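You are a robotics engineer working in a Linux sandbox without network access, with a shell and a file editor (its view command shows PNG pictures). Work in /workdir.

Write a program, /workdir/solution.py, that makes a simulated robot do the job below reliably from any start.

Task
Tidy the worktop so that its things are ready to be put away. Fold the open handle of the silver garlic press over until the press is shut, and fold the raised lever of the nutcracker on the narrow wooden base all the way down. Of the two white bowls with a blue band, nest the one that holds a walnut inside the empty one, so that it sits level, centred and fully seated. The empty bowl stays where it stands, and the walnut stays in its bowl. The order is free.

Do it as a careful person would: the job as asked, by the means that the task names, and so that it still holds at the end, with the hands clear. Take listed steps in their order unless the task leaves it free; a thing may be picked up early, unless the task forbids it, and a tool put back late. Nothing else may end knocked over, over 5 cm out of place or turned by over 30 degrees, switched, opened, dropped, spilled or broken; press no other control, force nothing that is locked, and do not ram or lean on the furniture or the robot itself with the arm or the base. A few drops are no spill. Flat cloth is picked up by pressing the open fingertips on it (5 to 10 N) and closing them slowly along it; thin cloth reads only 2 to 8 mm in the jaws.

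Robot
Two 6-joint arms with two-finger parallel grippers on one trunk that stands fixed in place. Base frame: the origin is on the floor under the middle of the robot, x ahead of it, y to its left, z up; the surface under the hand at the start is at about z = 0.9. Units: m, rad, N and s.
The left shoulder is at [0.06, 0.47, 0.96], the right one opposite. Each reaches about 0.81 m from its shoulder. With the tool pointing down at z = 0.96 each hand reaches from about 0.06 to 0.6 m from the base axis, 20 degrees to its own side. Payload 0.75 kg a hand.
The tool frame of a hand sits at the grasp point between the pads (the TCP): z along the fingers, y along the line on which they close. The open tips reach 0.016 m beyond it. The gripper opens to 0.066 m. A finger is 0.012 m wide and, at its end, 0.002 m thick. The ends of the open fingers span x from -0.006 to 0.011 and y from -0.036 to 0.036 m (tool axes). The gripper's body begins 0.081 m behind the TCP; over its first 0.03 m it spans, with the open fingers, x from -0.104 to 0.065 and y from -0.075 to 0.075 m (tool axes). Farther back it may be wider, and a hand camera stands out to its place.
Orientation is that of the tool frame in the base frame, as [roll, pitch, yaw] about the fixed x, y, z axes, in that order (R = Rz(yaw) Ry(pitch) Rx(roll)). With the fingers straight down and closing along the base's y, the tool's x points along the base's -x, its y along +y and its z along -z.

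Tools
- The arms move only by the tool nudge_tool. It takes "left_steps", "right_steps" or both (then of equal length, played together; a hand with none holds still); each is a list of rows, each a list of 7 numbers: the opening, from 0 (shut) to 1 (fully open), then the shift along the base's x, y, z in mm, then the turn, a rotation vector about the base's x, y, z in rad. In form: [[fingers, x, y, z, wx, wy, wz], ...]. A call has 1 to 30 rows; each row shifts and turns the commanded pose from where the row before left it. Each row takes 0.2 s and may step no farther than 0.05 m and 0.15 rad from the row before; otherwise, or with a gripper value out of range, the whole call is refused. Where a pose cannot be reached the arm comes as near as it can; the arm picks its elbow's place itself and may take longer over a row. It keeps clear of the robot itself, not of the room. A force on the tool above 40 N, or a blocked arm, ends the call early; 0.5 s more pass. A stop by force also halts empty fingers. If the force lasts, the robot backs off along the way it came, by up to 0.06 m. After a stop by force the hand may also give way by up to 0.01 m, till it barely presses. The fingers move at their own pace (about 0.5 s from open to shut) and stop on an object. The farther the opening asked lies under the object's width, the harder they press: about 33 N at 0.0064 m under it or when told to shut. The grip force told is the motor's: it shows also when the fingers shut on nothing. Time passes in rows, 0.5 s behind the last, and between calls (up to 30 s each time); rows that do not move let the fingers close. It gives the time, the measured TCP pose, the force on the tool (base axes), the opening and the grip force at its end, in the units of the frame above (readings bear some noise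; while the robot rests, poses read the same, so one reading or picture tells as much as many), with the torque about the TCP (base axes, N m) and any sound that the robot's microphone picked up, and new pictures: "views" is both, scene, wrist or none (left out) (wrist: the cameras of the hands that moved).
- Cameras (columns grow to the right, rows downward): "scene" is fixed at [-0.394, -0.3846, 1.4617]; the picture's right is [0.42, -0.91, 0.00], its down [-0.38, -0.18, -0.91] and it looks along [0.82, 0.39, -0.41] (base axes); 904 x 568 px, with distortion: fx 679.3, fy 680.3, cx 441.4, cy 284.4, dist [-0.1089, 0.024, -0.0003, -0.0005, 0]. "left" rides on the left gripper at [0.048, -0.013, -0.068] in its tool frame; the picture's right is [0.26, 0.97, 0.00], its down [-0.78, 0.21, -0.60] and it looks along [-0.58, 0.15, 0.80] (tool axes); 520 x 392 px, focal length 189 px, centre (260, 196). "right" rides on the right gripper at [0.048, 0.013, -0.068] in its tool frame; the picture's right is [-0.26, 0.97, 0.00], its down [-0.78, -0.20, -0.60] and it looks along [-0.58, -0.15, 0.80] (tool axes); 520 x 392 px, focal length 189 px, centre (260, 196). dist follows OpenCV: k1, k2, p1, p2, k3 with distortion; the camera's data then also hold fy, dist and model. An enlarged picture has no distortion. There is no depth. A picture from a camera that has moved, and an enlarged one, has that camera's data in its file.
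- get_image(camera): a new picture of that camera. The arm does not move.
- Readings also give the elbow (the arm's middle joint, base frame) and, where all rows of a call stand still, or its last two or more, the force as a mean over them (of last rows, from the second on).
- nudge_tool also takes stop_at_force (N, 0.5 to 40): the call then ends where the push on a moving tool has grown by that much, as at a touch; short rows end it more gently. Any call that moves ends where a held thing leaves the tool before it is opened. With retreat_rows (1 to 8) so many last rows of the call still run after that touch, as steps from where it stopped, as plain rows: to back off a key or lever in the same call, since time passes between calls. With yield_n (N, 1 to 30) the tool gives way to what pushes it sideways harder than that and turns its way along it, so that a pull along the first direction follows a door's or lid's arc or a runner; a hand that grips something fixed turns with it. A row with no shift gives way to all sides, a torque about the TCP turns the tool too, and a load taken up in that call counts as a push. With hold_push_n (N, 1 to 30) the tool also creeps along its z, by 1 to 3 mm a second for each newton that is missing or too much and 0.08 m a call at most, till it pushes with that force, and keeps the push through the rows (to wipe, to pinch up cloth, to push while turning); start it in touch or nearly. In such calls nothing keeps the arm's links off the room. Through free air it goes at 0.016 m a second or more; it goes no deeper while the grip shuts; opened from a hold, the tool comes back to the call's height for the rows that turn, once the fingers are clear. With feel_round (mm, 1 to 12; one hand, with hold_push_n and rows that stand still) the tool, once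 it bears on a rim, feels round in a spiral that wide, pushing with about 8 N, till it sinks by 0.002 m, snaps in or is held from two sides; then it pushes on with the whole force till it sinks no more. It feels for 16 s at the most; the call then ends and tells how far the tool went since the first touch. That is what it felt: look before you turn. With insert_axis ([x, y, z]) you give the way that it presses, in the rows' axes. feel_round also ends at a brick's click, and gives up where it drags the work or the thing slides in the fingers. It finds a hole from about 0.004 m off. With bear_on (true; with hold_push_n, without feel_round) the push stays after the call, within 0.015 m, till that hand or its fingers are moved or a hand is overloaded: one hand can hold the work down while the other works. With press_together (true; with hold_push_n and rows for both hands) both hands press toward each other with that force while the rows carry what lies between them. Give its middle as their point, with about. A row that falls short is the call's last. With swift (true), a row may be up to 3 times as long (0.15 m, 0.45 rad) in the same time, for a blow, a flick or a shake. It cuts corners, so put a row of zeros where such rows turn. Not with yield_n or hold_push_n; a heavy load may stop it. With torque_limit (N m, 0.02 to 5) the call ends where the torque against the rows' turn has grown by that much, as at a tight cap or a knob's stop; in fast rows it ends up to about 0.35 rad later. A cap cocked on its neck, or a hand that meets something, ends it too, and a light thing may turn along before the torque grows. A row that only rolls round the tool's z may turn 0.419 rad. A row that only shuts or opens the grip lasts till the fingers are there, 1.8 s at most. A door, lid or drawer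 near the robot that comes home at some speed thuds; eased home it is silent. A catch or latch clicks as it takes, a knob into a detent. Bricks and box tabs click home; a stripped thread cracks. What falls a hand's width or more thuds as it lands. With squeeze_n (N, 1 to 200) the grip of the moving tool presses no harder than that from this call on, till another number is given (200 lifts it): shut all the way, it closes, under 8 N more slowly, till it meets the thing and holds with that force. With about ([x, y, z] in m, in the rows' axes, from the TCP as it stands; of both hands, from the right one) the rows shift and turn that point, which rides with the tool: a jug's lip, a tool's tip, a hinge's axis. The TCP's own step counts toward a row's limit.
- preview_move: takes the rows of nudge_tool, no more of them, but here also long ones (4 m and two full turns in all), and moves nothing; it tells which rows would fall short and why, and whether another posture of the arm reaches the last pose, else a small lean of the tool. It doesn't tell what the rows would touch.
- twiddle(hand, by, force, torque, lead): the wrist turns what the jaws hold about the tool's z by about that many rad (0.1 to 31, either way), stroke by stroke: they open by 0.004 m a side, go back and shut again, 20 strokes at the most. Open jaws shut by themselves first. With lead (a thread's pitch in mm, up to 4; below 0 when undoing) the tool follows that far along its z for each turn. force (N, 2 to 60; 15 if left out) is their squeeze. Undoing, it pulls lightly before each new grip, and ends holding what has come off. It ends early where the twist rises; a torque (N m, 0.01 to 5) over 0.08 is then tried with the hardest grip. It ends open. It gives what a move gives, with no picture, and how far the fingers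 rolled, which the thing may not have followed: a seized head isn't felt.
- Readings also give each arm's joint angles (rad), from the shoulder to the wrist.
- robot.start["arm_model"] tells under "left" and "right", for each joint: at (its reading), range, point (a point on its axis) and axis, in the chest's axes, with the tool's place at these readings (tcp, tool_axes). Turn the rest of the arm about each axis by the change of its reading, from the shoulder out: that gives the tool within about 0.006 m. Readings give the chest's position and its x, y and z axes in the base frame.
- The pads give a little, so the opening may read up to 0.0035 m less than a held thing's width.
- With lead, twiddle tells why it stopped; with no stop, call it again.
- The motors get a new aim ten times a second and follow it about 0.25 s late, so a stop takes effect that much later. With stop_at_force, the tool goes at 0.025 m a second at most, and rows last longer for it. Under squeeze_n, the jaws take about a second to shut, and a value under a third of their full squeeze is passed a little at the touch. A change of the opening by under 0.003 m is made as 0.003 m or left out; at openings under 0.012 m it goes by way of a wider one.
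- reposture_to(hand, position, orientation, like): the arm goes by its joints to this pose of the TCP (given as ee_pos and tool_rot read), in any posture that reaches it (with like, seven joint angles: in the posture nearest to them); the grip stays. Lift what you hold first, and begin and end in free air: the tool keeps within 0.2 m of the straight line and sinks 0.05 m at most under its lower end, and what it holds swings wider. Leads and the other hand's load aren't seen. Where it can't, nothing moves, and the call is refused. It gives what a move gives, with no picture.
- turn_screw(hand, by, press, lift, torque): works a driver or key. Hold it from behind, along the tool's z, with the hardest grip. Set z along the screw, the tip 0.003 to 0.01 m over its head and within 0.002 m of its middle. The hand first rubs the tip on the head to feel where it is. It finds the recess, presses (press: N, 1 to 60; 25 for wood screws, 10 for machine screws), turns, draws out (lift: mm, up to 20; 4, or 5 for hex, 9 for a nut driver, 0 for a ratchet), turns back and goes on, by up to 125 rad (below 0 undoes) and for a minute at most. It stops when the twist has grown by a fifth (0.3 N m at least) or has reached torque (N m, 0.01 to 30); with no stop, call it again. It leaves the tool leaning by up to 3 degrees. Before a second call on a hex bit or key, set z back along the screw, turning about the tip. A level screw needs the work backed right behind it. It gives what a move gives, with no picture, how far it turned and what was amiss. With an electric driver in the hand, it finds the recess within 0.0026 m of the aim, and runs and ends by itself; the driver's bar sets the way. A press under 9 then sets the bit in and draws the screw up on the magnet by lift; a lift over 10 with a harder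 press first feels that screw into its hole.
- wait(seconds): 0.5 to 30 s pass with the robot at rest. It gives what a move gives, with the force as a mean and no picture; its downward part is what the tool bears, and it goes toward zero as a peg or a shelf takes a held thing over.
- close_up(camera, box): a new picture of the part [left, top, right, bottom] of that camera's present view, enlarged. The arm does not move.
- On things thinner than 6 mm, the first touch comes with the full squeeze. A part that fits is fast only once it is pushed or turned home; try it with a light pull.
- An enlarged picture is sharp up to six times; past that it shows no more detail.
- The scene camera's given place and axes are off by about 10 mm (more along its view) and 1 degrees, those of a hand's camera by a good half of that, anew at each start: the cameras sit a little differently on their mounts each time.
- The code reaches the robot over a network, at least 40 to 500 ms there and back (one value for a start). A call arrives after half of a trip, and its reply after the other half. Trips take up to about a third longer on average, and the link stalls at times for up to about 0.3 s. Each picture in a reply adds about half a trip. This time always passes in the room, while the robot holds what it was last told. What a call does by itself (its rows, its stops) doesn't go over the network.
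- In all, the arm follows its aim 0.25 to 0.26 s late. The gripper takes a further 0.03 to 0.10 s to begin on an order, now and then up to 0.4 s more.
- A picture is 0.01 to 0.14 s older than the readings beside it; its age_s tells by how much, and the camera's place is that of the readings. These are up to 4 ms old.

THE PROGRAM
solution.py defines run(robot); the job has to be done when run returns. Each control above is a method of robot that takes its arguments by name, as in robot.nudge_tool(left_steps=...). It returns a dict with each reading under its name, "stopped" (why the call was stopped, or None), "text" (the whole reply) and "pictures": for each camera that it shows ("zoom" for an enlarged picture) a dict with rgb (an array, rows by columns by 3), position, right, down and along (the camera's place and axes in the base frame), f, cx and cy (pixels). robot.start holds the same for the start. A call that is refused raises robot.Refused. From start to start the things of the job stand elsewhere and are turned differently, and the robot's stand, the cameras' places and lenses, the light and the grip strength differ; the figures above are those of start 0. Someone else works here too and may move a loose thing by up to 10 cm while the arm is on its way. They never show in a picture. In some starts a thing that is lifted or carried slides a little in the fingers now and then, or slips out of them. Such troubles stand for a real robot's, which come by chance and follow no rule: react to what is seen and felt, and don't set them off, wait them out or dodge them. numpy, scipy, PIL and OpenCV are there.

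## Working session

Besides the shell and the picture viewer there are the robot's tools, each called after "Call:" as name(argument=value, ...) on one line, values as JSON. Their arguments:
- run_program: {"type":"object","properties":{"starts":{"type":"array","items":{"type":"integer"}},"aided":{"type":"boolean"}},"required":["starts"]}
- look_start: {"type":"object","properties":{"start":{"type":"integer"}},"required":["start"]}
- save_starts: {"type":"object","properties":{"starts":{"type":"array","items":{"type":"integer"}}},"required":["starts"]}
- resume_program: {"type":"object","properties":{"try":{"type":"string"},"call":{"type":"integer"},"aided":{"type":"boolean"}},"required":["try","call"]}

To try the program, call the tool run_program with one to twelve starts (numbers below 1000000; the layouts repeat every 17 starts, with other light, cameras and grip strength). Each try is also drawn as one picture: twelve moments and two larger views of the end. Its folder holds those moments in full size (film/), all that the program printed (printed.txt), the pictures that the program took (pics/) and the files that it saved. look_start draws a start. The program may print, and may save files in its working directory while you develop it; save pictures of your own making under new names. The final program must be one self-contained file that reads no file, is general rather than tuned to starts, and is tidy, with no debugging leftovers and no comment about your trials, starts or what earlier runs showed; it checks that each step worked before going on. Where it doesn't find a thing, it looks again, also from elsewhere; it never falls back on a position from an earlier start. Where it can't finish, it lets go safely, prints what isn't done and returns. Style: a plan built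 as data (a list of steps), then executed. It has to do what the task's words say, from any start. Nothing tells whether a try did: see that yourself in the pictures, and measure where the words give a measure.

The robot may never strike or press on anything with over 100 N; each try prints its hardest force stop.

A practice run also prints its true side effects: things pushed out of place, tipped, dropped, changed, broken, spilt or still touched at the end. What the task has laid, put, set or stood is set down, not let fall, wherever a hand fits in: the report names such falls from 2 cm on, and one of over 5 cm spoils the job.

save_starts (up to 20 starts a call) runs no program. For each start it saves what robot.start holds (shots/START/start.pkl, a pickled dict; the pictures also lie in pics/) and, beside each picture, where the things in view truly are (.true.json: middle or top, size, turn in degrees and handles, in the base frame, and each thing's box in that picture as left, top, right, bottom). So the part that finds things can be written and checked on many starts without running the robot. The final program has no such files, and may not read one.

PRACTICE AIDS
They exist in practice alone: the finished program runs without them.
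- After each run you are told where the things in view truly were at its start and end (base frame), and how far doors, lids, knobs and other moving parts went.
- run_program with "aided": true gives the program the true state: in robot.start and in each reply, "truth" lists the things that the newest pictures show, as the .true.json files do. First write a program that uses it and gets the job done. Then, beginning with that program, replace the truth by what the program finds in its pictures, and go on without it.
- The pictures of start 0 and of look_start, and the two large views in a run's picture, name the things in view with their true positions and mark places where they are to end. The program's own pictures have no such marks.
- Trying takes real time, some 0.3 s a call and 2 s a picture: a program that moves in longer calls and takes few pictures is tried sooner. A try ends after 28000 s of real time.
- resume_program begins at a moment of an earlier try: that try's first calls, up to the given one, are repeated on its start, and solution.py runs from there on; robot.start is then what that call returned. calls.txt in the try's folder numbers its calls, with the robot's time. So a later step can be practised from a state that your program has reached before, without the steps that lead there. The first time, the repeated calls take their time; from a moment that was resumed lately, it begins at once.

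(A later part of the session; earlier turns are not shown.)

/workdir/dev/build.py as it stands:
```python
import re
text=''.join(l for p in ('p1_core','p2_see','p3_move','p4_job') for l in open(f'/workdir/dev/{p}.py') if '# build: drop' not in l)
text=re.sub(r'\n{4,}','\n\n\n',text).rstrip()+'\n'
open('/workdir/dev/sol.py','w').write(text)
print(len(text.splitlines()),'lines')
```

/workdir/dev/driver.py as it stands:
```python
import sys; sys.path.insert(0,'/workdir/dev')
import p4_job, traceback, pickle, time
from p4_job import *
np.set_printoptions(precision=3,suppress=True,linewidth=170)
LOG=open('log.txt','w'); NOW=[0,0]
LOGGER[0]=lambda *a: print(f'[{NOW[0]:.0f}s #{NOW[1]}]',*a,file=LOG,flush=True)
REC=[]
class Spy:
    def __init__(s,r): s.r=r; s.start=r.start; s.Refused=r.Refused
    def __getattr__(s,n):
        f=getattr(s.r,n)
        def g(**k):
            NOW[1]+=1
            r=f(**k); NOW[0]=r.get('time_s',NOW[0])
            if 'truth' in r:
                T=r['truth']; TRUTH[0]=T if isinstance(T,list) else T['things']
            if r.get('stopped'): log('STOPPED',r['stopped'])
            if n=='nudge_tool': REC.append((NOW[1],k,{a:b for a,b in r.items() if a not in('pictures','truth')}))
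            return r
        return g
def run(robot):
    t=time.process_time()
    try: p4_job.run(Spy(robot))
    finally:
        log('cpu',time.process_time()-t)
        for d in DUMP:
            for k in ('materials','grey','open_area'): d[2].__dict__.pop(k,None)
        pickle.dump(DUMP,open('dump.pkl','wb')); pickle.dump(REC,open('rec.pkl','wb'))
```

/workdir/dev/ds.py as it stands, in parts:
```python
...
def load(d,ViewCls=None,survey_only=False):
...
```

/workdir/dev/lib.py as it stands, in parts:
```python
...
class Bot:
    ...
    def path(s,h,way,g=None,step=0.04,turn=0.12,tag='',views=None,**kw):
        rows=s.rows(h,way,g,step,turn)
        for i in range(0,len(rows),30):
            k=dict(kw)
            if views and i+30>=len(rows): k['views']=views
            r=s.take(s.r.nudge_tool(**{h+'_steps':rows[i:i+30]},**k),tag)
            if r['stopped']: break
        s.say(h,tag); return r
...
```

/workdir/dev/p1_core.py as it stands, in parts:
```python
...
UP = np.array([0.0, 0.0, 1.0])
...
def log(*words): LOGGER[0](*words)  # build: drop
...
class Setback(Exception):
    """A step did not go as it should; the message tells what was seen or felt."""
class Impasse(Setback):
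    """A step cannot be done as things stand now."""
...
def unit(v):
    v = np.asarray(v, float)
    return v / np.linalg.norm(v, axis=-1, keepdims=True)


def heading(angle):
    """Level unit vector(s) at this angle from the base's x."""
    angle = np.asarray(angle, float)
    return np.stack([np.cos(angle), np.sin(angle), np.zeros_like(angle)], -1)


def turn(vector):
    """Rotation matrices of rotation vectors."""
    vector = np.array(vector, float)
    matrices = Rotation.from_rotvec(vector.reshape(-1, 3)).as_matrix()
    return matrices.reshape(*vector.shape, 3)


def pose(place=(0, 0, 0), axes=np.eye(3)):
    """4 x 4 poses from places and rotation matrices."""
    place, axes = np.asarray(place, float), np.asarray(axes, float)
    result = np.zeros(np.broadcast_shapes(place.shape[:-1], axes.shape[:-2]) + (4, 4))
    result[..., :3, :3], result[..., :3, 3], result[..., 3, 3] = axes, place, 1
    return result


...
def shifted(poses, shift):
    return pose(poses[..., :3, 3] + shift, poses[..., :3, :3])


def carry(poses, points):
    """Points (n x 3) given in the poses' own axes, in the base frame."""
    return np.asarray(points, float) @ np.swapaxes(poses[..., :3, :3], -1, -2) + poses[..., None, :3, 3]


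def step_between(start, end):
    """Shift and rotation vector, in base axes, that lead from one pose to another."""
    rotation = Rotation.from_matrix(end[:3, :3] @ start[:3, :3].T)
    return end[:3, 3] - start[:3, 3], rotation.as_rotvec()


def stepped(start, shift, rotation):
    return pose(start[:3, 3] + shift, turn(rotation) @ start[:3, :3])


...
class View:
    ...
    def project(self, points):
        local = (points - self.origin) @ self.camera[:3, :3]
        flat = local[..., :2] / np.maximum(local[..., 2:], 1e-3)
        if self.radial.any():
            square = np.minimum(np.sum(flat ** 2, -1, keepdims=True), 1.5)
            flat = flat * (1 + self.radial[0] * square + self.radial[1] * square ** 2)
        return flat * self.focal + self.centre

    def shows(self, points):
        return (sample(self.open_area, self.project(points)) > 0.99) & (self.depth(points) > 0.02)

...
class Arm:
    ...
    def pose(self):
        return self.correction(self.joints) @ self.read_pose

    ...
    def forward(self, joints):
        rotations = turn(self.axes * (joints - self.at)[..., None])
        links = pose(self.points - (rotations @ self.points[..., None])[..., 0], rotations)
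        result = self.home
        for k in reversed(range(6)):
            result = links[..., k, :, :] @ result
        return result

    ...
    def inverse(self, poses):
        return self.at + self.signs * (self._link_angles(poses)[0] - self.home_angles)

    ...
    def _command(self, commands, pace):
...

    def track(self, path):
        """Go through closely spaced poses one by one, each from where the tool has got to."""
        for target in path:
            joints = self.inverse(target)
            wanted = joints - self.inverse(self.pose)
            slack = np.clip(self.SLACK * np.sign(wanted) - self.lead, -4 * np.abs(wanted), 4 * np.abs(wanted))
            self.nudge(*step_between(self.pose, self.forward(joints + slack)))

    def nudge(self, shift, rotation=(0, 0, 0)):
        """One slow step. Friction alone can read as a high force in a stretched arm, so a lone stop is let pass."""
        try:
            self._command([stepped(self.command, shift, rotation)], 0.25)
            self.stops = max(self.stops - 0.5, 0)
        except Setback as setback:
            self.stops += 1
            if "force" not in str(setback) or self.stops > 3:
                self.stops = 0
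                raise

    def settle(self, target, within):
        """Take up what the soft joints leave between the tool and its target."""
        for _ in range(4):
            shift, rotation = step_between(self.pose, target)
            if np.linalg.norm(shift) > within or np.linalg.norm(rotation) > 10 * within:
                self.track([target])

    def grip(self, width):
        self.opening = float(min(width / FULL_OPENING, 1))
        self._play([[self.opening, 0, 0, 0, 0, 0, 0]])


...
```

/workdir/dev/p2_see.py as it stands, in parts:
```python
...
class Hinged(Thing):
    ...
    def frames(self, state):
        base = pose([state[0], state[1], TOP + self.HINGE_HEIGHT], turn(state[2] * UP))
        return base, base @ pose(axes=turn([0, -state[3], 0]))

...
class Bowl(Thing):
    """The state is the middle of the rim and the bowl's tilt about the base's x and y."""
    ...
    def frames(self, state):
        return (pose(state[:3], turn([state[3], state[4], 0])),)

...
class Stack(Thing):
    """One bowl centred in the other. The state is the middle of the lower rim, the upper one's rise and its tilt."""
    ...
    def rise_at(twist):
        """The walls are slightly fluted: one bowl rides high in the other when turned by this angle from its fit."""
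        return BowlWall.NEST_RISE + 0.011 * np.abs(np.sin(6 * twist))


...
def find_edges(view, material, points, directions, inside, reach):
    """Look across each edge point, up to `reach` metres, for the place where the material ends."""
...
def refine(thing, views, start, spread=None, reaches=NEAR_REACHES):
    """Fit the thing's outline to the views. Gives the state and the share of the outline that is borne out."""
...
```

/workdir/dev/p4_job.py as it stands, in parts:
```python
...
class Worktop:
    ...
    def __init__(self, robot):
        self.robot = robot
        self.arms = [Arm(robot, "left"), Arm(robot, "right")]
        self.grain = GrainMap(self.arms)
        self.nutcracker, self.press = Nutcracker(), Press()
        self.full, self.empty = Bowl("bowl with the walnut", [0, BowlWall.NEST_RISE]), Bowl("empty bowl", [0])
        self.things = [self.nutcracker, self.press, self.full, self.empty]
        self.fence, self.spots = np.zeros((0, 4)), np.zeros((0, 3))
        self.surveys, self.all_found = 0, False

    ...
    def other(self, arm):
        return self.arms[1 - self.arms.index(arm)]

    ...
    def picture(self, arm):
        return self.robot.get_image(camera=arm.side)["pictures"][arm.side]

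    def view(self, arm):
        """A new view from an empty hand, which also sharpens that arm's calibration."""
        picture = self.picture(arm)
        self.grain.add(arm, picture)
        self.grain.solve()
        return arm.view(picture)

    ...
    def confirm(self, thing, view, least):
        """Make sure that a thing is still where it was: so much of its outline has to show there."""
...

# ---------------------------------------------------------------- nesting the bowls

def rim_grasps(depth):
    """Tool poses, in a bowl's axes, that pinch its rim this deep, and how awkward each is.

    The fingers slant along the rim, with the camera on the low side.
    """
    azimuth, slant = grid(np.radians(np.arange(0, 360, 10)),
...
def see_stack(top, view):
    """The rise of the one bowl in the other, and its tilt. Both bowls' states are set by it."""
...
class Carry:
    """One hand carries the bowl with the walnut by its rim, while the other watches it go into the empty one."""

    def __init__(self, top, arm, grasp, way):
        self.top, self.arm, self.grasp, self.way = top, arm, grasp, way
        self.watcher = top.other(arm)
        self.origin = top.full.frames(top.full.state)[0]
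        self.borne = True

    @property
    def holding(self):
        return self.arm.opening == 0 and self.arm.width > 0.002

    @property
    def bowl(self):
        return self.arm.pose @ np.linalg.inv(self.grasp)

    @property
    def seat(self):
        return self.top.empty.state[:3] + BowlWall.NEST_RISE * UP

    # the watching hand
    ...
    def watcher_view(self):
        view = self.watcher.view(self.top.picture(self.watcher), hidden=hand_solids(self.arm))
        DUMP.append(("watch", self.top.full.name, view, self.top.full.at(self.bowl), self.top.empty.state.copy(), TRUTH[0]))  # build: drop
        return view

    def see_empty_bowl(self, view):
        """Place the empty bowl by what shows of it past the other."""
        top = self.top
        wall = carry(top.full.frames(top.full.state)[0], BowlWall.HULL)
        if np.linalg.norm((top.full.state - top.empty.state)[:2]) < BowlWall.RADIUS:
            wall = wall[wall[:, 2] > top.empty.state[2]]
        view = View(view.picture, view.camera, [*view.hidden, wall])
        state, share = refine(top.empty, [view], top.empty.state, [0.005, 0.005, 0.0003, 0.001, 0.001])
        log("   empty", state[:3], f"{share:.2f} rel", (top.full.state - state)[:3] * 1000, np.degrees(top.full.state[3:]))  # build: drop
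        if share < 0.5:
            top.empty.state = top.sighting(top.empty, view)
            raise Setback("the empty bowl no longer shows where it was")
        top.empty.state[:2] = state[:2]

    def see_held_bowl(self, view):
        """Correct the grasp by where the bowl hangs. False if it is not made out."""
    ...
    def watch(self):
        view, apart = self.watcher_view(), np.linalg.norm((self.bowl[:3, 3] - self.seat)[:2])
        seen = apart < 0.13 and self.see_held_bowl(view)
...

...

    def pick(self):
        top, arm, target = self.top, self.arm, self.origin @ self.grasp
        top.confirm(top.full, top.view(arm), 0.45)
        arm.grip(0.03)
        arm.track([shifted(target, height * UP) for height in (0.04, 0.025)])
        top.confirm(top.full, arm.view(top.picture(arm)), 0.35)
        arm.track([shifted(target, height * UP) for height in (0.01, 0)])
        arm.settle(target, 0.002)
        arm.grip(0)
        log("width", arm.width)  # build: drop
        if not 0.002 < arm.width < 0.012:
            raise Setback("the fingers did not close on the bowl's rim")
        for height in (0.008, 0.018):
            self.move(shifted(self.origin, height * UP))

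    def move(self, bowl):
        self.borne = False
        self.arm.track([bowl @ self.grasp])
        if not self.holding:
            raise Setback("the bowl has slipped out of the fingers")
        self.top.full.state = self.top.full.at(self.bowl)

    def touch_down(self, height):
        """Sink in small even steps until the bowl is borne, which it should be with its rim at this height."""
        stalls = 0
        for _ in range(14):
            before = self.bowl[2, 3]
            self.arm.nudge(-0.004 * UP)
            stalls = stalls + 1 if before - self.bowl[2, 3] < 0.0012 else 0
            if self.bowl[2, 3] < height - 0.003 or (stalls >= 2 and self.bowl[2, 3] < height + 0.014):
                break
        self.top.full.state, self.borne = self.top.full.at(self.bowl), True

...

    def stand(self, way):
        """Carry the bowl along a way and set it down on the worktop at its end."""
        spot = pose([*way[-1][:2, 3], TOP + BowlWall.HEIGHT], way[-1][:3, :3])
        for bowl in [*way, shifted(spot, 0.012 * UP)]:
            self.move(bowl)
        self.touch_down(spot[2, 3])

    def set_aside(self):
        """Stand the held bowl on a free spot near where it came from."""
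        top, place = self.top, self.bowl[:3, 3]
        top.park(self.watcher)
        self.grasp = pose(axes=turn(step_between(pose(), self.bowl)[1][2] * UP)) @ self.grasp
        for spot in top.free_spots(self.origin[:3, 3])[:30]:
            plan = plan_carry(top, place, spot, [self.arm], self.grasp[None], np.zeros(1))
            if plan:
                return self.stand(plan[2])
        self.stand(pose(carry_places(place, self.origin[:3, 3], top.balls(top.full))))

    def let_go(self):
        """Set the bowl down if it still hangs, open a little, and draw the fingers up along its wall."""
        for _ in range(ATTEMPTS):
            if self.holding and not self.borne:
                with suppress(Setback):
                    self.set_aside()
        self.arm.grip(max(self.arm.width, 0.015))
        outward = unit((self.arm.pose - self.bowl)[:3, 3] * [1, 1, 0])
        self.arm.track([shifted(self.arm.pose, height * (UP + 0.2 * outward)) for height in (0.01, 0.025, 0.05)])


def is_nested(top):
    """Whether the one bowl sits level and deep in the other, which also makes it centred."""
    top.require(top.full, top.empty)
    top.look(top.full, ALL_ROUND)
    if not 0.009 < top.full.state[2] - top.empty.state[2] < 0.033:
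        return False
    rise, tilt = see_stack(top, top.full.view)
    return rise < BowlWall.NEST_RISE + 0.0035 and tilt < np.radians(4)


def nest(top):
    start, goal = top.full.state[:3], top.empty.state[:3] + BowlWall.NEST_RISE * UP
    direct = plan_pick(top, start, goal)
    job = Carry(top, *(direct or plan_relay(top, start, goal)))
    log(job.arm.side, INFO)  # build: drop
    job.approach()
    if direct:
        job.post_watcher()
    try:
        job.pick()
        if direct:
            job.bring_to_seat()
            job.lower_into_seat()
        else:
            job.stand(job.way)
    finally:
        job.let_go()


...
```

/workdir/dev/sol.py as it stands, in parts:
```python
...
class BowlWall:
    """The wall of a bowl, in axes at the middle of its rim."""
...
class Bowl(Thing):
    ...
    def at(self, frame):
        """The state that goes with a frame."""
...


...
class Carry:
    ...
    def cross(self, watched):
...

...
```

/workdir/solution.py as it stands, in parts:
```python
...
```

Call:
run_program(starts=[129,135,141,143], aided=true)

```text
start 129: the program ran to its end; ended at 291 s after 181 calls; force stops 0; side effects: none; picture: runs/018_start129/film.png
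truly, at the start (base frame, m): garlic press handle middle [0.49, -0.006, 0.966], turned to 150.0 degrees (shut 0.0, open 150.0); nutcracker lever middle [0.708, -0.31, 1.105], turned to -79.9 degrees (shut -80.0, open 7.0); bowl middle [0.427, -0.245, 0.935], turned -90.0 degrees; walnut middle [0.426, -0.256, 0.918], turned -91.0 degrees; coffee mill crank middle [0.71, -0.502, 1.103], turned to 0.0 degrees (shut 0.0, open 360.0); lever nutcracker middle [0.63, -0.31, 0.936], turned -90.0 degrees
truly, at the end (base frame, m): garlic press handle middle [0.487, 0.125, 0.931], turned to -0.0 degrees (shut 0.0, open 150.0); nutcracker lever middle [0.589, -0.31, 0.945], turned to 7.0 degrees (shut -80.0, open 7.0); bowl middle [0.571, -0.054, 0.953], turned -93.0 degrees; coffee mill crank middle [0.71, -0.502, 1.103], turned to 0.0 degrees (shut 0.0, open 360.0); lever nutcracker middle [0.63, -0.31, 0.936], turned -90.0 degrees
truly, parts that move: garlic press handle turns from 0 (shut) to 150 (open) degrees: 150 at the start, -0 to 150 on the way, -0 at the end; nutcracker lever turns from -80 (shut) to 7 (open) degrees: -79.9 at the start, -79.9 to 7 on the way, 7 at the end; coffee mill crank turns from 0 (shut) to 360 (open) degrees: 0 at the start, 0 to 0 on the way, 0 at the end; top linen drawer slides from 0 (shut) to 400 (open) mm: 0 at the start, 0 to 0 on the way, 0 at the end; coffee mill drawer slides from 0 (shut) to 75 (open) mm: 0 at the start, 0 to 0 on the way, 0 at the end; pepper mill top turns from 0 (shut) to 360 (open) degrees: -0 at the start, -0 to -0 on the way, -0 at the end; salt mill top turns from 0 (shut) to 360 (open) degrees: -0 at the start, -0 to -0 on the way, -0 at the end; middle linen drawer slides from 0 (shut) to 400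 (open) mm: 0 at the start, 0 to 0 on the way, 0 at the end

start 135: the program ran to its end; ended at 320 s after 199 calls; force stops 0; side effects: none; picture: runs/018_start135/film.png
truly, at the start (base frame, m): garlic press handle middle [0.39, 0.135, 0.966], turned to 150.0 degrees (shut 0.0, open 150.0); nutcracker lever middle [0.608, -0.169, 1.105], turned to -79.9 degrees (shut -80.0, open 7.0); bowl middle [0.327, -0.104, 0.935], turned -90.0 degrees; garlic press middle [0.39, 0.28, 0.914], turned -90.0 degrees; coffee mill crank middle [0.61, -0.352, 1.103], turned to 0.0 degrees (shut 0.0, open 360.0); sponge middle [0.43, -0.68, 0.916]; kitchen scale tare button middle [0.564, -0.595, 0.919], slid to -0.0 (shut 0.0, open 0.002); washing-up liquid bottle flip cap middle [0.629, -0.74, 1.107], turned to -0.0 degrees (shut 0.0, open 140.0); kitchen scale middle [0.65, -0.54, 0.909], turned -90.0 degrees; coffee mill middle [0.68, -0.34, 0.99], turned -80.0 degrees
truly, at the end (base frame, m): garlic press handle middle [0.389, 0.266, 0.931], turned to -0.0 degrees (shut 0.0, open 150.0); nutcracker lever middle [0.489, -0.169, 0.945], turned to 7.0 degrees (shut -80.0, open 7.0); bowl middle [0.682, 0.096, 0.953], turned -94.0 degrees; garlic press middle [0.389, 0.28, 0.914], turned -89.0 degrees; coffee mill crank middle [0.61, -0.352, 1.103], turned to 0.0 degrees (shut 0.0, open 360.0); sponge middle [0.43, -0.68, 0.916]; kitchen scale tare button middle [0.564, -0.595, 0.919], slid to -0.0 (shut 0.0, open 0.002); washing-up liquid bottle flip cap middle [0.629, -0.74, 1.107], turned to -0.0 degrees (shut 0.0, open 140.0); kitchen scale middle [0.65, -0.54, 0.909], turned -90.0 degrees; coffee mill middle [0.68, -0.34, 0.99],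 turned -80.0 degrees
truly, parts that move: garlic press handle turns from 0 (shut) to 150 (open) degrees: 150 at the start, -0 to 150 on the way, -0 at the end; nutcracker lever turns from -80 (shut) to 7 (open) degrees: -79.9 at the start, -79.9 to 7 on the way, 7 at the end; coffee mill crank turns from 0 (shut) to 360 (open) degrees: 0 at the start, 0 to 0 on the way, 0 at the end; kitchen scale tare button slides from 0 (shut) to 2 (open) mm: -0 at the start, -0 to -0 on the way, -0 at the end; washing-up liquid bottle flip cap turns from 0 (shut) to 140 (open) degrees: -0 at the start, -0 to -0 on the way, -0 at the end; top linen drawer slides from 0 (shut) to 400 (open) mm: 0 at the start, 0 to 0 on the way, 0 at the end; coffee mill drawer slides from 0 (shut) to 75 (open) mm: 0 at the start, 0 to 0 on the way, 0 at the end; pepper mill top turns from 0 (shut) to 360 (open) degrees: -0 at the start, -0 to -0 on the way, -0 at the end

start 141: the program ran to its end; ended at 558 s after 363 calls; force stops 0; side effects: none; picture: runs/018_start141/film.png
truly, at the start (base frame, m): garlic press handle middle [0.39, 0.077, 0.966], turned to 150.0 degrees (shut 0.0, open 150.0); nutcracker lever middle [0.608, -0.227, 1.105], turned to -79.9 degrees (shut -80.0, open 7.0); bowl middle [0.327, -0.162, 0.935], turned -90.0 degrees; bowl top [0.5, -0.008, 0.904], turned -162.0 degrees; coffee mill crank middle [0.61, -0.402, 1.103], turned to 0.0 degrees (shut 0.0, open 360.0); garlic press middle [0.39, 0.222, 0.914], turned -90.0 degrees; sponge middle [0.43, -0.73, 0.916]; walnut middle [0.326, -0.173, 0.918], turned -91.0 degrees; kitchen scale tare button middle [0.564, -0.645, 0.919], slid to -0.0 (shut 0.0, open 0.002); lever nutcracker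 middle [0.53, -0.227, 0.936], turned -90.0 degrees; coffee mill middle [0.68, -0.39, 0.99], turned -80.0 degrees; orange half middle [0.615, 0.665, 0.931], turned -50.0 degrees; coffee mill drawer middle [0.67, -0.392, 0.929], slid to 0.0 (shut 0.0, open 0.075); kitchen scale middle [0.65, -0.59, 0.909], turned -90.0 degrees
truly, at the end (base frame, m): garlic press handle middle [0.388, 0.208, 0.931], turned to -0.0 degrees (shut 0.0, open 150.0); nutcracker lever middle [0.489, -0.227, 0.945], turned to 7.0 degrees (shut -80.0, open 7.0); bowl middle [0.486, -0.025, 0.953], turned -71.0 degrees; coffee mill crank middle [0.61, -0.402, 1.103], turned to 0.0 degrees (shut 0.0, open 360.0); garlic press middle [0.388, 0.222, 0.914], turned -86.0 degrees; sponge middle [0.43, -0.73, 0.916]; kitchen scale tare button middle [0.564, -0.645, 0.919], slid to -0.0 (shut 0.0, open 0.002); lever nutcracker middle [0.53, -0.227, 0.936], turned -90.0 degrees; coffee mill middle [0.68, -0.39, 0.99], turned -80.0 degrees; orange half middle [0.615, 0.665, 0.931], turned -50.0 degrees; coffee mill drawer middle [0.67, -0.392, 0.929], slid to 0.0 (shut 0.0, open 0.075); kitchen scale middle [0.65, -0.59, 0.909], turned -90.0 degrees
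truly, parts that move: garlic press handle turns from 0 (shut) to 150 (open) degrees: 150 at the start, -0 to 150 on the way, -0 at the end; nutcracker lever turns from -80 (shut) to 7 (open) degrees: -79.9 at the start, -79.9 to 7 on the way, 7 at the end; coffee mill crank turns from 0 (shut) to 360 (open) degrees: 0 at the start, 0 to 0 on the way, 0 at the end; kitchen scale tare button slides from 0 (shut) to 2 (open) mm: -0 at the start, -0 to -0 on the way, -0 at the end; coffee mill drawer slides from 0 (shut) to 75 (open) mm: 0 at the start, 0 to 0 on the way, 0 at the end; top linen drawer slides from 0 (shut) to 400 (open) mm: 0 at the start, 0 to 0 on the way, 0 at the end; pepper mill top turns from 0 (shut) to 360 (open) degrees: -0 at the start, -0 to -0 on the way, -0 at the end

start 143: the program ran to its end; ended at 382 s after 226 calls; force stops 0; side effects: none; picture: runs/018_start143/film.png
truly, at the start (base frame, m): garlic press handle middle [0.44, 0.077, 0.966], turned to 150.0 degrees (shut 0.0, open 150.0); nutcracker lever middle [0.658, -0.227, 1.105], turned to -79.9 degrees (shut -80.0, open 7.0); bowl middle [0.377, -0.162, 0.935], turned -90.0 degrees; coffee mill crank middle [0.66, -0.402, 1.103], turned to 0.0 degrees (shut 0.0, open 360.0); garlic press middle [0.44, 0.222, 0.914], turned -90.0 degrees; walnut middle [0.376, -0.173, 0.918], turned -91.0 degrees; sponge middle [0.48, -0.73, 0.916]; kitchen scale tare button middle [0.614, -0.645, 0.919], slid to -0.0 (shut 0.0, open 0.002); lever nutcracker middle [0.58, -0.227, 0.936], turned -90.0 degrees
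truly, at the end (base frame, m): garlic press handle middle [0.439, 0.208, 0.931], turned to -0.0 degrees (shut 0.0, open 150.0); nutcracker lever middle [0.539, -0.227, 0.945], turned to 7.0 degrees (shut -80.0, open 7.0); bowl middle [0.643, 0.145, 0.953], turned -77.0 degrees; coffee mill crank middle [0.66, -0.402, 1.103], turned to 0.0 degrees (shut 0.0, open 360.0); garlic press middle [0.439, 0.222, 0.914], turned -87.0 degrees; sponge middle [0.48, -0.73, 0.916]; kitchen scale tare button middle [0.614, -0.645, 0.919], slid to -0.0 (shut 0.0, open 0.002); lever nutcracker middle [0.58, -0.227, 0.936], turned -90.0 degrees
truly, parts that move: garlic press handle turns from 0 (shut) to 150 (open) degrees: 150 at the start, -0 to 150 on the way, -0 at the end; nutcracker lever turns from -80 (shut) to 7 (open) degrees: -79.9 at the start, -79.9 to 7 on the way, 7 at the end; coffee mill crank turns from 0 (shut) to 360 (open) degrees: 0 at the start, 0 to 0 on the way, 0 at the end; kitchen scale tare button slides from 0 (shut) to 2 (open) mm: -0 at the start, -0 to -0 on the way, -0 at the end; top linen drawer slides from 0 (shut) to 400 (open) mm: 0 at the start, 0 to 0 on the way, 0 at the end; coffee mill drawer slides from 0 (shut) to 75 (open) mm: 0 at the start, 0 to 0 on the way, 0 at the end; pepper mill top turns from 0 (shut) to 360 (open) degrees: -0 at the start, -0 to -0 on the way, -0 at the end; salt mill top turns from 0 (shut) to 360 (open) degrees: -0 at the start, -0 to -0 on the way, -0 at the end
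Setback in nesting the bowls: stopped in row 4 (left hand): the held thing left the tool; the commanded pose is now the measured one
```

```bash
cd /workdir; grep -v "score\|   empty\|watch" runs/018_start141/log.txt | cut -c1-150; echo; grep -v "score" runs/018_start143/log.txt | cut -c1-130 | sed -n '12,200p'
```

```text
[39s #23]    walnut [ 0.506 -0.002  0.97 ] 0.0
[39s #23]    walnut [ 0.331 -0.159  0.972] 0.53495425
[63s #26] angle nutcracker 80.25389221377918
[63s #26] right [ 0.663  0.643 -0.383] [ 0.133  0.643 -0.754] [array([1.   , 0.024, 0.025, 0.007])]
[78s #30] confirm nutcracker share 0.78 moved 0.8
[86s #36] confirm nutcracker share 0.59 moved 0.8
[140s #66] angle nutcracker -7.082103840498392
[154s #70] angle garlic press 149.1650668366189
[154s #70] left [ 0.766 -0.322 -0.557] [ 0.766 -0.001 -0.643] [array([0.978, 0.024, 0.031, 0.185])]
[168s #73] confirm garlic press share 0.74 moved 3.0
[176s #79] confirm garlic press share 0.50 moved 4.0
[241s #120] angle garlic press 1.3094576587974593
[251s #123] right [array([0.92 , 0.047, 0.045, 0.047]), array([277.,   0.])]
[262s #127] confirm bowl with the walnut share 1.00 moved 1.0
[269s #131] confirm bowl with the walnut share 0.89 moved 1.9
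[273s #134] width 0.0058
[311s #172] stack [0.505 0.001 0.97 ] rise 28.3 share 0.99 [ 0.126 -0.228]
[311s #172] twist [-0.227 11.5  ]
[322s #181] stack [ 0.502 -0.001  0.971] rise 30.0 share 0.91 [ 0.244 -0.095]
[322s #181] twist [11.239 -8.   ]
[337s #193] stack [ 0.504 -0.002  0.97 ] rise 26.7 share 0.98 [ 0.869 -0.157]
[337s #193] twist [-8.17  3.5 ]
[351s #205] stack [ 0.502 -0.002  0.97 ] rise 28.8 share 0.99 [ 1.055 -1.157]
[351s #205] twist [  3.009 -13.   ]
[368s #219] stack [ 0.502 -0.004  0.97 ] rise 21.3 share 0.96 [ 1.015 -0.729]
[368s #219] twist [-13.418 -11.5  ]
[380s #230] stack [ 0.5   -0.006  0.97 ] rise 28.2 share 0.94 [ 0.956 -0.718]
[380s #230] twist [-11.813  10.   ]
[396s #243] stack [ 0.5   -0.005  0.97 ] rise 25.3 share 0.99 [ 0.337 -0.466]
[412s #251] stack [ 0.499 -0.007  0.972] rise 23.9 share 0.94 [ 1.226 -0.622]
[412s #251] right [array([0.956, 0.066, 0.047, 0.067]), array([287.,   0.])]
[423s #256] confirm bowl with the walnut share 0.98 moved 0.7
[429s #260] confirm bowl with the walnut share 0.92 moved 1.6
[433s #263] width 0.0052
[456s #285] stack [ 0.497 -0.009  0.97 ] rise 22.3 share 0.99 [1.186 0.344]
[456s #285] twist [-0.396  3.5  ]
[471s #298] stack [ 0.495 -0.01   0.971] rise 23.3 share 0.98 [ 0.557 -1.188]
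[471s #298] twist [ 2.845 -3.   ]
[486s #311] stack [ 0.495 -0.013  0.97 ] rise 24.5 share 0.97 [ 1.021 -0.799]
[486s #311] twist [-3.948  1.   ]
[502s #326] stack [ 0.495 -0.015  0.969] rise 21.5 share 0.98 [1.58  0.698]
[502s #326] twist [1.067 4.5  ]
[520s #341] stack [ 0.491 -0.015  0.97 ] rise 22.5 share 0.97 [ 0.908 -1.678]
[520s #341] twist [4.356 0.   ]
[534s #354] stack [ 0.491 -0.017  0.97 ] rise 19.9 share 0.98 [-0.042  0.023]
[552s #362] stack [ 0.489 -0.017  0.971] rise 17.5 share 0.91 [-0.176  0.224]
[552s #362]    walnut [ 0.489 -0.017  0.988] 0.36085543
[558s #363] cpu 43.158811394000004

[218s #117] angle garlic press 1.098014068086457
[228s #120] left [array([0.491, 0.042, 0.032, 0.026]), array([61.,  0.])]
[245s #125]    empty [0.65  0.146 0.97 ] 0.93 rel [-270.081 -312.439    0.917] [0.109 0.223]
[245s #126] confirm bowl with the walnut share 1.00 moved 2.2
[250s #130] confirm bowl with the walnut share 0.87 moved 2.2
[254s #133] width 0.0061
[258s #137]    empty [0.649 0.146 0.97 ] 0.95 rel [-268.537 -311.73    20.795] [-0.525  0.048]
[260s #139]    empty [0.649 0.146 0.97 ] 0.94 rel [-254.581 -293.273   20.753] [ 0.113 -0.146]
[262s #140] STOPPED stopped in row 4 (left hand): the held thing left the tool; the commanded pose is now the measured one
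[268s #144] SETBACK stopped in row 4 (left hand): the held thing left the tool; the commanded pose is now the measured one
[279s #148] left [array([0.775, 0.046, 0.033, 0.047]), array([188.,  15.])]
[301s #155]    empty [0.649 0.146 0.97 ] 0.98 rel [-240.565 -271.91     0.891] [ 0.08 -0.11]
[301s #156] confirm bowl with the walnut share 0.98 moved 0.9
[306s #160] confirm bowl with the walnut share 0.86 moved 2.3
[310s #163] width 0.0064
[314s #167]    empty [0.65  0.146 0.97 ] 0.97 rel [-240.132 -273.046   14.122] [0.593 0.35 ]
[316s #169]    empty [0.65  0.146 0.97 ] 0.97 rel [-223.737 -253.974   23.149] [-0.411 -0.173]
[317s #171]    empty [0.65  0.146 0.97 ] 0.97 rel [-208.48  -234.761   22.183] [ 0.001 -0.464]
[319s #173]    empty [0.65  0.146 0.97 ] 0.98 rel [-191.865 -216.728   20.903] [0.024 0.224]
[320s #175]    empty [0.65  0.146 0.97 ] 0.97 rel [-176.509 -199.103   20.443] [-0.003  0.23 ]
[322s #177]    empty [0.65  0.146 0.97 ] 0.97 rel [-161.515 -180.106   21.281] [ 0.177 -0.102]
[324s #179]    empty [0.649 0.146 0.97 ] 0.98 rel [-142.719 -162.379   18.956] [-0.071  0.224]
[326s #181]    empty [0.649 0.146 0.97 ] 0.98 rel [-128.498 -146.167   20.844] [ 0.098 -0.053]
[327s #183]    empty [0.65  0.146 0.97 ] 0.99 rel [-110.209 -126.894   36.779] [-0.047  0.315]
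[329s #185]    empty [0.651 0.147 0.97 ] 0.99 rel [ -97.553 -111.105   55.943] [-0.279  0.051]
[331s #187] watch [-1.99   1.059 -1.013] 0.84 w 0.0064
[331s #187]    empty [0.65  0.146 0.97 ] 0.98 rel [-81.783 -92.799  77.336] [-2.9    1.243]
[333s #189] watch [ 0.129  2.66  -0.934] 0.92 w 0.0064
[333s #189]    empty [0.65  0.146 0.97 ] 0.98 rel [-64.312 -70.288  94.462] [ 0.184 -0.245]
[334s #191] watch [ 1.669  3.314 -2.004] 0.97 w 0.0064
[334s #191]    empty [0.649 0.146 0.97 ] 0.99 rel [-47.    -51.762  92.876] [-0.362 -0.655]
[336s #193] watch [ 1.534  1.55  -0.716] 0.95 w 0.0064
[336s #193]    empty [0.649 0.146 0.97 ] 0.95 rel [-30.754 -34.518  88.978] [-0.085  0.038]
[338s #195] watch [ 0.551  1.275 -0.724] 0.87 w 0.0067
[338s #195]    empty [0.649 0.146 0.97 ] 0.95 rel [-15.359 -16.812  85.505] [ 0.199 -0.091]
[340s #197] watch [ 0.802  0.443 -0.071] 0.94 w 0.0067
[340s #197]    empty [0.649 0.146 0.97 ] 0.95 rel [ 1.865  1.22  70.928] [ 0.192 -0.136]
[341s #199] watch [0.147 0.155 0.107] 0.96 w 0.0067
[341s #199]    empty [0.649 0.146 0.97 ] 0.96 rel [-0.288  1.432 70.617] [0.401 0.97 ]
[343s #201] watch [-1.106 -1.452  0.662] 0.97 w 0.0067
[343s #201]    empty [0.649 0.146 0.97 ] 0.98 rel [-1.105 -2.925 63.884] [-0.361 -0.314]
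[345s #203] watch [ 1.084  1.497 -2.483] 0.98 w 0.0067
[345s #203]    empty [0.649 0.146 0.97 ] 0.94 rel [ 0.379  3.673 47.419] [-0.328 -0.511]
[346s #205] watch [ 0.342  0.401 -0.495] 0.98 w 0.0067
[346s #205]    empty [0.649 0.146 0.97 ] 0.96 rel [-0.058  1.421 43.41 ] [-0.231 -0.454]
[358s #217] stack [0.65  0.143 0.968] rise 18.8 share 0.94 [ 0.593 -0.826]
[376s #225] stack [0.65  0.138 0.969] rise 18.8 share 0.94 [-0.179 -0.314]
[376s #225]    walnut [0.65  0.138 0.989] 0.48080721
[382s #226] cpu 35.503829918
```

```bash
cd /workdir && python3 - <<'EOF'
import sys,pickle; sys.path.insert(0,'/workdir/dev')
from p4_job import *
for d in ('018_start141',):
    for e in pickle.load(open(f'/workdir/runs/{d}/dump.pkl','rb')):
        if 'bowl' in e[1]:
            b=sorted([t for t in e[-1] if t['name']=='bowl' and 'centre' in t],key=lambda t:t['centre'][2])
            if len(b)==2: print(e[0][0],b[0]['centre'],b[0]['yaw'],b[0]['tilt'],'rel',((np.array(b[1]['centre'])-b[0]['centre'])*1000).round(),(b[1]['yaw']-b[0]['yaw']+15)%30-15,b[1]['tilt'])
EOF
```

```text
l [0.327, -0.162, 0.935] -90.0 0 rel [173. 154.   0.] -12.0 0
c [0.327, -0.162, 0.935] -90.0 0 rel [173. 154.   0.] -12.0 0
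c [0.327, -0.162, 0.935] -90.0 0 rel [173. 154.   0.] -12.0 0
w [0.5, -0.008, 0.935] -162.0 0 rel [-174. -154.   22.] 14.0 1
w [0.5, -0.008, 0.935] -162.0 0 rel [-158. -139.   14.] 14.0 1
w [0.5, -0.008, 0.935] -162.0 0 rel [-140. -124.   23.] 14.0 1
w [0.5, -0.008, 0.935] -162.0 0 rel [-121. -108.   43.] 14.0 1
w [0.5, -0.008, 0.935] -162.0 0 rel [-105.  -92.   59.] 14.0 1
w [0.5, -0.008, 0.935] -162.0 0 rel [-87. -77.  79.] 14.0 1
w [0.5, -0.008, 0.935] -162.0 0 rel [-64. -70.  85.] 14.0 2
w [0.5, -0.008, 0.935] -162.0 0 rel [-43. -69.  84.] 14.0 2
w [0.5, -0.008, 0.935] -162.0 0 rel [-23. -52.  82.] 14.0 2
w [0.5, -0.008, 0.935] -162.0 0 rel [ -1. -34.  79.] -15.0 4
w [0.5, -0.008, 0.935] -162.0 0 rel [  8. -13.  64.] 14.0 2
w [0.5, -0.008, 0.935] -162.0 0 rel [10. -4. 75.] 13.0 4
w [0.5, -0.008, 0.935] -162.0 0 rel [ 1. -4. 62.] -15.0 1
w [0.5, -0.008, 0.935] -162.0 0 rel [ 0. -1. 47.] 14.0 1
w [0.5, -0.008, 0.935] -162.0 0 rel [ 0.  0. 39.] 14.0 1
w [0.5, -0.007, 0.935] -161.0 0 rel [ 1.  0. 28.] 13.0 1
w [0.499, -0.008, 0.935] -161.0 0 rel [ 6.  1. 52.] -6.0 3
w [0.499, -0.008, 0.935] -161.0 0 rel [-2. -2. 33.] -5.0 1
w [0.499, -0.009, 0.935] -163.0 0 rel [-2.  0. 30.] -3.0 1
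w [0.498, -0.01, 0.935] -164.0 0 rel [-3. -1. 40.] 8.0 1
w [0.498, -0.01, 0.935] -164.0 0 rel [ 1.  1. 36.] 8.0 1
w [0.499, -0.01, 0.935] -163.0 0 rel [ 0.  1. 26.] 8.0 2
w [0.497, -0.01, 0.935] -161.0 0 rel [ 3.  3. 47.] -13.0 3
w [0.497, -0.01, 0.935] -161.0 0 rel [ 1.  1. 39.] -13.0 1
w [0.497, -0.01, 0.936] -161.0 0 rel [ 1.  0. 27.] -13.0 2
w [0.496, -0.011, 0.935] -161.0 0 rel [ 0.  0. 39.] 1.0 1
w [0.496, -0.011, 0.935] -161.0 0 rel [ 1.  1. 37.] 0.0 1
w [0.497, -0.011, 0.936] -160.0 0 rel [ 1.  0. 20.] -1.0 2
w [0.496, -0.013, 0.935] -161.0 0 rel [ 3.  3. 42.] 2.0 1
w [0.496, -0.013, 0.935] -161.0 0 rel [ 0.  1. 38.] 2.0 1
w [0.496, -0.013, 0.935] -161.0 0 rel [-1. -1. 27.] 2.0 2
w [0.495, -0.014, 0.935] -161.0 0 rel [ 5. -2. 50.] -7.0 4
w [0.495, -0.014, 0.935] -161.0 0 rel [-2. -1. 38.] -6.0 1
w [0.495, -0.013, 0.935] -160.0 0 rel [ 1.  0. 25.] -6.0 1
l [0.495, -0.013, 0.935] -160.0 0 rel [ 1.  0. 25.] -6.0 1
c [0.495, -0.013, 0.935] -160.0 0 rel [ 1.  0. 25.] -6.0 1
c [0.495, -0.013, 0.935] -160.0 0 rel [ 1.  0. 25.] -6.0 1
w [0.491, -0.016, 0.935] -159.0 0 rel [ 1.  3. 67.] -3.0 2
w [0.491, -0.016, 0.935] -159.0 0 rel [ 6.  1. 70.] -5.0 1
w [0.491, -0.016, 0.935] -159.0 0 rel [-2.  2. 77.] -4.0 1
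w [0.491, -0.016, 0.935] -159.0 0 rel [ 0. -1. 66.] -5.0 2
w [0.491, -0.016, 0.935] -159.0 0 rel [-1.  0. 49.] -4.0 1
w [0.491, -0.016, 0.935] -159.0 0 rel [ 1.  0. 40.] -5.0 1
w [0.492, -0.016, 0.936] -161.0 0 rel [ 0.  0. 21.] -2.0 2
w [0.492, -0.019, 0.935] -163.0 0 rel [ 1.  3. 44.] 4.0 2
w [0.492, -0.019, 0.935] -163.0 0 rel [ 0.  2. 36.] 3.0 1
w [0.492, -0.018, 0.936] -162.0 0 rel [ 0.  0. 22.] 2.0 2
w [0.489, -0.019, 0.935] -162.0 0 rel [ 4.  0. 47.] -4.0 1
w [0.489, -0.019, 0.935] -162.0 0 rel [ 1.  0. 35.] -4.0 1
w [0.49, -0.02, 0.936] -163.0 0 rel [ 1.  0. 23.] -4.0 2
w [0.489, -0.021, 0.935] -164.0 0 rel [ 0. -1. 40.] 2.0 1
w [0.489, -0.021, 0.935] -164.0 0 rel [ 0.  0. 37.] 2.0 1
w [0.49, -0.022, 0.936] -161.0 0 rel [ 0.  1. 19.] 1.0 3
w [0.488, -0.023, 0.935] -161.0 0 rel [ 1.  3. 45.] 3.0 3
w [0.488, -0.023, 0.935] -161.0 0 rel [-1.  1. 37.] 4.0 1
w [0.486, -0.023, 0.936] -158.0 1 rel [ 1.  0. 21.] 0.0 3
w [0.484, -0.024, 0.935] -158.0 0 rel [ 2.  0. 46.] -4.0 1
w [0.484, -0.024, 0.935] -158.0 0 rel [ 3. -1. 38.] -4.0 1
w [0.486, -0.025, 0.936] -161.0 0 rel [ 0.  0. 18.] -1.0 1
l [0.486, -0.025, 0.935] -161.0 0 rel [ 0.  0. 18.] 0.0 0
```

```bash
cd /workdir && cat > dev/d9.py <<'EOF'
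import sys,pickle,glob; sys.path.insert(0,'/workdir/dev')
from p4_job import *
LOGGER[0]=lambda *a:None
np.set_printoptions(precision=2,suppress=True,linewidth=200)
def residuals(view,state,n=360):
    fr=Bowl('',[0]).frames(state)[0]; eye=(view.origin-fr[:3,3])@fr[:3,:3]
    az=np.arange(n)*2*np.pi/n; out=heading(az); tan=np.cross(UP,out); W=BowlWall
    facing=np.sum(unit(eye-W.RADIUS*out)*(out*np.cos(W.LEAN)-UP*np.sin(W.LEAN)),1)
    res=[]
    up,lo=[(r*out+h*UP) for r,h in W.RINGS]
    for m,P,I,sel in (('pale',W.RADIUS*out,.98*W.RADIUS*out,facing<-.05),('blue',up,lo,facing>.15),('blue',lo,up,facing>.15)):
        sel=sel&view.shows(carry(fr,P))
        if sel.sum()<10: continue
        Pw=carry(fr,P[sel]); f,nrm,st=find_edges(view,m,Pw,tan[sel]@fr[:3,:3].T,carry(fr,I[sel]),0.003)
        r=np.sum((f-view.project(Pw))*nrm,1); g=np.sum((view.project(Pw+.001*out[sel])-view.project(Pw))*nrm,1)
        ok=st>.1; a=az[sel][ok]; r=r[ok]; g=g[ok]
        A=np.column_stack([np.ones_like(a)]+[f(k*a) for k in(1,2) for f in(np.cos,np.sin)])
        r=r-A@np.linalg.lstsq(A,r,rcond=None)[0]
        res.append((a,np.clip(r,-1,1),g))
    return res
if __name__=='__main__':
  for d in sorted(glob.glob('/workdir/runs/018*')):
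    for e in pickle.load(open(d+'/dump.pkl','rb')):
        if e[0] in('look','confirm') and 'bowl' in e[1]:
            b=sorted([t for t in e[-1] if t['name']=='bowl' and 'centre' in t],key=lambda t:np.linalg.norm(np.array(t['centre'])+[0,0,.036]-e[3][:3]))
            s,sh=refine(Bowl('',[0]),[e[2]],e[3]); R=residuals(e[2],s)
            a,r,g=(np.concatenate(x) for x in zip(*R))
            ks=np.arange(8,65); c=np.array([2*np.sum(r*g*np.exp(1j*k*a))/np.sum(g*g) for k in ks]); o=np.argsort(-abs(c))[:3]
            print(d[-3:],e[0][0],b[0]['yaw'],len(a),ks[o],abs(c[o]),'phase %.1f'%np.degrees(np.angle(c[o[0]])/ks[o[0]]))
EOF
python3 dev/d9.py
```

```text
129 l -90.0 415 [32 33 31] [0.1  0.09 0.08] phase -0.2
129 c -90.0 196 [ 8  9 13] [0.28 0.21 0.19] phase -3.2
129 c -90.0 210 [30 29 28] [0.11 0.11 0.1 ] phase -3.4
129 l -93.0 416 [32 31 30] [0.09 0.09 0.08] phase -3.2
135 l -90.0 360 [32 33 31] [0.12 0.11 0.1 ] phase -0.4
135 c -90.0 168 [32 33 31] [0.16 0.16 0.15] phase -1.0
135 c -90.0 210 [33 32 34] [0.06 0.06 0.06] phase 0.6
135 l -94.0 403 [ 8  9 32] [0.09 0.09 0.06] phase 0.8
141 l -90.0 410 [32 31 30] [0.12 0.11 0.08] phase 0.1
141 c -90.0 196 [32 21 20] [0.04 0.04 0.03] phase 0.5
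141 c -90.0 203 [31 33 54] [0.06 0.06 0.06] phase 3.5
141 l -76.0 411 [32 31 33] [0.1  0.09 0.09] phase 2.8
141 c -76.0 196 [16 17 14] [0.18 0.17 0.17] phase -9.4
141 c -76.0 205 [42 41 40] [0.16 0.14 0.14] phase -1.5
141 l -71.0 410 [16 29 28] [0.1  0.1  0.09] phase -6.5
143 l -90.0 416 [32 31 11] [0.09 0.08 0.06] phase -0.2
143 c -90.0 183 [32 31 30] [0.1  0.1  0.09] phase -1.4
143 c -90.0 182 [ 8 10  9] [0.11 0.1  0.09] phase 16.3
143 l -94.0 395 [33 18  8] [0.11 0.1  0.09] phase 2.9
143 c -94.0 184 [ 9  8 32] [0.13 0.12 0.1 ] phase 12.4
143 c -94.0 235 [30 28 29] [0.07 0.07 0.07] phase -1.1
143 l -77.0 331 [31 32 34] [0.11 0.1  0.1 ] phase -3.8
```

```bash
cd /workdir && python3 - <<'EOF'
s=open('/workdir/dev/p1_core.py').read()
old=s[s.index("    def track(self, path):"):s.index("    def settle(self")]
new='''    def track(self, path):
        """Go through closely spaced poses, each from where the tool has got to, taking up the slack first."""
        for target in path:
            here, there = self.inverse(self.pose), self.inverse(target)
            limit = 4 * np.abs(there - here)
            slack = np.clip(self.SLACK * np.sign(there - here) - self.lead, -limit, limit)
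            self._creep([stepped(self.command, *step_between(self.pose, self.forward(joints + slack)))
                         for joints in (here, there)])

    def nudge(self, shift):
        self._creep([shifted(self.command, shift)])

    def _creep(self, commands):
        """Move slowly. Friction alone can read as a high force in a stretched arm, so a lone stop is let pass."""
        try:
            self._command(commands, 0.25)
            self.stops = max(self.stops - 0.5, 0)
        except Setback as setback:
            self.stops += 1
            if "force" not in str(setback) or self.stops > 3:
                self.stops = 0
                raise

'''
s=s.replace(old,new)
open('/workdir/dev/p1_core.py','w').write(s)

s=open('/workdir/dev/p4_job.py').read()
s=s.replace('''        self.origin = top.full.frames(top.full.state)[0]
        self.borne = True
''','''        self.origin = top.full.frames(top.full.state)[0]
        self.seat = top.empty.state[:3] + BowlWall.NEST_RISE * UP
        self.borne = True
''')
s=s.replace('''    @property
    def seat(self):
        return self.top.empty.state[:3] + BowlWall.NEST_RISE * UP

''','')
s=s.replace("        top.empty.state[:2] = state[:2]\n\n    def see_held","        top.empty.state[:2] = self.seat[:2] = state[:2]\n\n    def see_held")
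old=s[s.index("    def pick(self):"):s.index("    def move(self, bowl):")]
new='''    def pick(self):
        top, arm, target = self.top, self.arm, self.origin @ self.grasp
        top.confirm(top.full, top.view(arm), 0.45)
        arm.grip(self.LOOSE)
        arm.track([shifted(target, height * UP) for height in (0.04, 0.025)])
        top.confirm(top.full, arm.view(top.picture(arm)), 0.35)
        arm.track([shifted(target, height * UP) for height in (0.01, 0)])
        self.lift(self.origin)

    def lift(self, bowl):
        """Pinch the rim of the bowl, which stands between the fingers at this pose, and raise it a little."""
        self.arm.settle(bowl @ self.grasp, 0.002)
        self.arm.grip(0)
        log("width", self.arm.width)  # build: drop
        if not 0.002 < self.arm.width < 0.012:
            raise Setback("the fingers did not close on the bowl's rim")
        for height in (0.009, 0.02):
            self.move(shifted(bowl, height * UP))

'''
s=s.replace(old,new)
old=s[s.index("    def touch_down(self"):s.index("    def stand(self")]
new='''    def set_down(self, height):
        """Sink in small steps until the bowl is borne, as it should be with its rim at this height, and open."""
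        stalls = 0
        for _ in range(14):
            before = self.bowl[2, 3]
            self.arm.nudge(-0.004 * UP)
            stalls = stalls + 1 if before - self.bowl[2, 3] < 0.0012 else 0
            if self.bowl[2, 3] < height - 0.003 or (stalls >= 2 and self.bowl[2, 3] < height + 0.014):
                break
        self.top.full.state, self.borne = self.top.full.at(self.bowl), True
        self.arm.nudge(0.003 * min(stalls, 3) * UP)
        self.arm.grip(self.LOOSE)

    def bring_to_seat(self):
        for bowl in self.way:
            self.move(bowl)
            self.watch()

    def lower_into_seat(self):
        """Set the bowl into the other. While it rides high, turn it to where the rises so far put its fit."""
        top, axes = self.top, self.way[-1][:3, :3]
        twists = np.radians(np.arange(-30, 30.1, 0.5))
        ease = self.arm.ease(pose(self.seat, turn(np.outer(twists, UP)) @ axes) @ self.grasp)
        strain = 2 * np.abs(twists) - ease + 100 * (ease < 0)
        misfit = np.zeros(len(twists))
        self.hover(axes, (0.06, 0.045, 0.032, 0.022))
        grasp = self.grasp
        while True:
            self.set_down(self.seat[2])
            top.seatings += 1
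            rise, _ = see_stack(top, self.watcher_view())
            if rise < SEATED or top.seatings >= MOST_SEATINGS:
                return
            twist = step_between(pose(axes=axes), self.bowl)[1][2]
            misfit = 0.6 * misfit + ((Stack.rise_at(twists - twist) - rise) / 0.001) ** 2
            log("twist", np.degrees([twist, twists[np.argmin(misfit + strain)]]))  # build: drop
            self.grasp = grasp
            self.lift(pose(top.empty.state[:3] + max(rise, 0.023) * UP, turn(twist * UP) @ axes))
            self.hover(turn(twists[np.argmin(misfit + strain)] * UP) @ axes, (0.038, 0.03, 0.022))

    def hover(self, axes, heights):
        for height in heights:
            self.move(pose(self.seat + height * UP, axes))
            self.watch()

'''
s=s.replace(old,new)
s=s.replace("        self.touch_down(spot[2, 3])\n","        self.set_down(spot[2, 3])\n")
s=s.replace('''        """Stand the held bowl on a free spot near where it came from."""
        top, place = self.top, self.bowl[:3, 3]
''','''        """Stand the held bowl on a free spot near where it came from, unless it is deep in the other already."""
        top, place = self.top, self.bowl[:3, 3]
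        if np.linalg.norm(place - self.seat) < 0.042:
            return self.set_down(self.seat[2])
''')
s=s.replace('''        """Set the bowl down if it still hangs, open a little, and draw the fingers up along its wall."""''',
'''        """Set the bowl down if it still hangs, and draw the open fingers up along its wall."""''')
s=s.replace("        self.arm.grip(max(self.arm.width, 0.015))\n","        self.arm.grip(max(self.arm.width, self.LOOSE))\n")
s=s.replace('''while the other watches it go into the empty one."""

''','''while the other watches it go into the empty one."""

    LOOSE = 0.028       # the opening round the rim

''')
s=s.replace('''# ---------------------------------------------------------------- nesting the bowls

''','''# ---------------------------------------------------------------- nesting the bowls

SEATED = BowlWall.NEST_RISE + 0.0025        # the highest rise that counts as fully seated
MOST_SEATINGS = 9                           # each one may shift the empty bowl a little


''')
s=s.replace("    return rise < BowlWall.NEST_RISE + 0.0035 and tilt < np.radians(4)","    return rise < SEATED + 0.001 and tilt < np.radians(4)")
s=s.replace('''def nest(top):
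''','''def nest(top):
    if top.seatings >= MOST_SEATINGS:
        raise Impasse("the one bowl does not sink fully into the other")
''')
s=s.replace("self.surveys, self.all_found = 0, False","self.surveys, self.seatings, self.all_found = 0, 0, False")
open('/workdir/dev/p4_job.py','w').write(s)
EOF
cat > dev/tr.py <<'EOF'
import sys,pickle; sys.path.insert(0,'/workdir/dev')
from p4_job import *
for d in sys.argv[1:]:
    print(d); last=None
    for e in pickle.load(open(f'/workdir/runs/{d}/dump.pkl','rb')):
        if 'bowl' in e[1] and e[-1]:
            b=sorted([t for t in e[-1] if t['name']=='bowl' and 'centre' in t],key=lambda t:t['centre'][2])
            if len(b)==2:
                rel=((np.array(b[1]['centre'])-b[0]['centre'])*1000).round().astype(int)
                if np.linalg.norm(rel[:2])<12 and rel[2]<60: print(e[0][0],b[0]['centre'],b[0]['yaw'],b[0]['tilt'],'rel',rel,(b[1]['yaw']-b[0]['yaw']+15)%30-15,b[1]['tilt'])
EOF
python3 dev/build.py && python3 -m pyflakes dev/sol.py; cp dev/driver.py solution.py
```

```text
1491 lines
python3.13: No module named pyflakes
```

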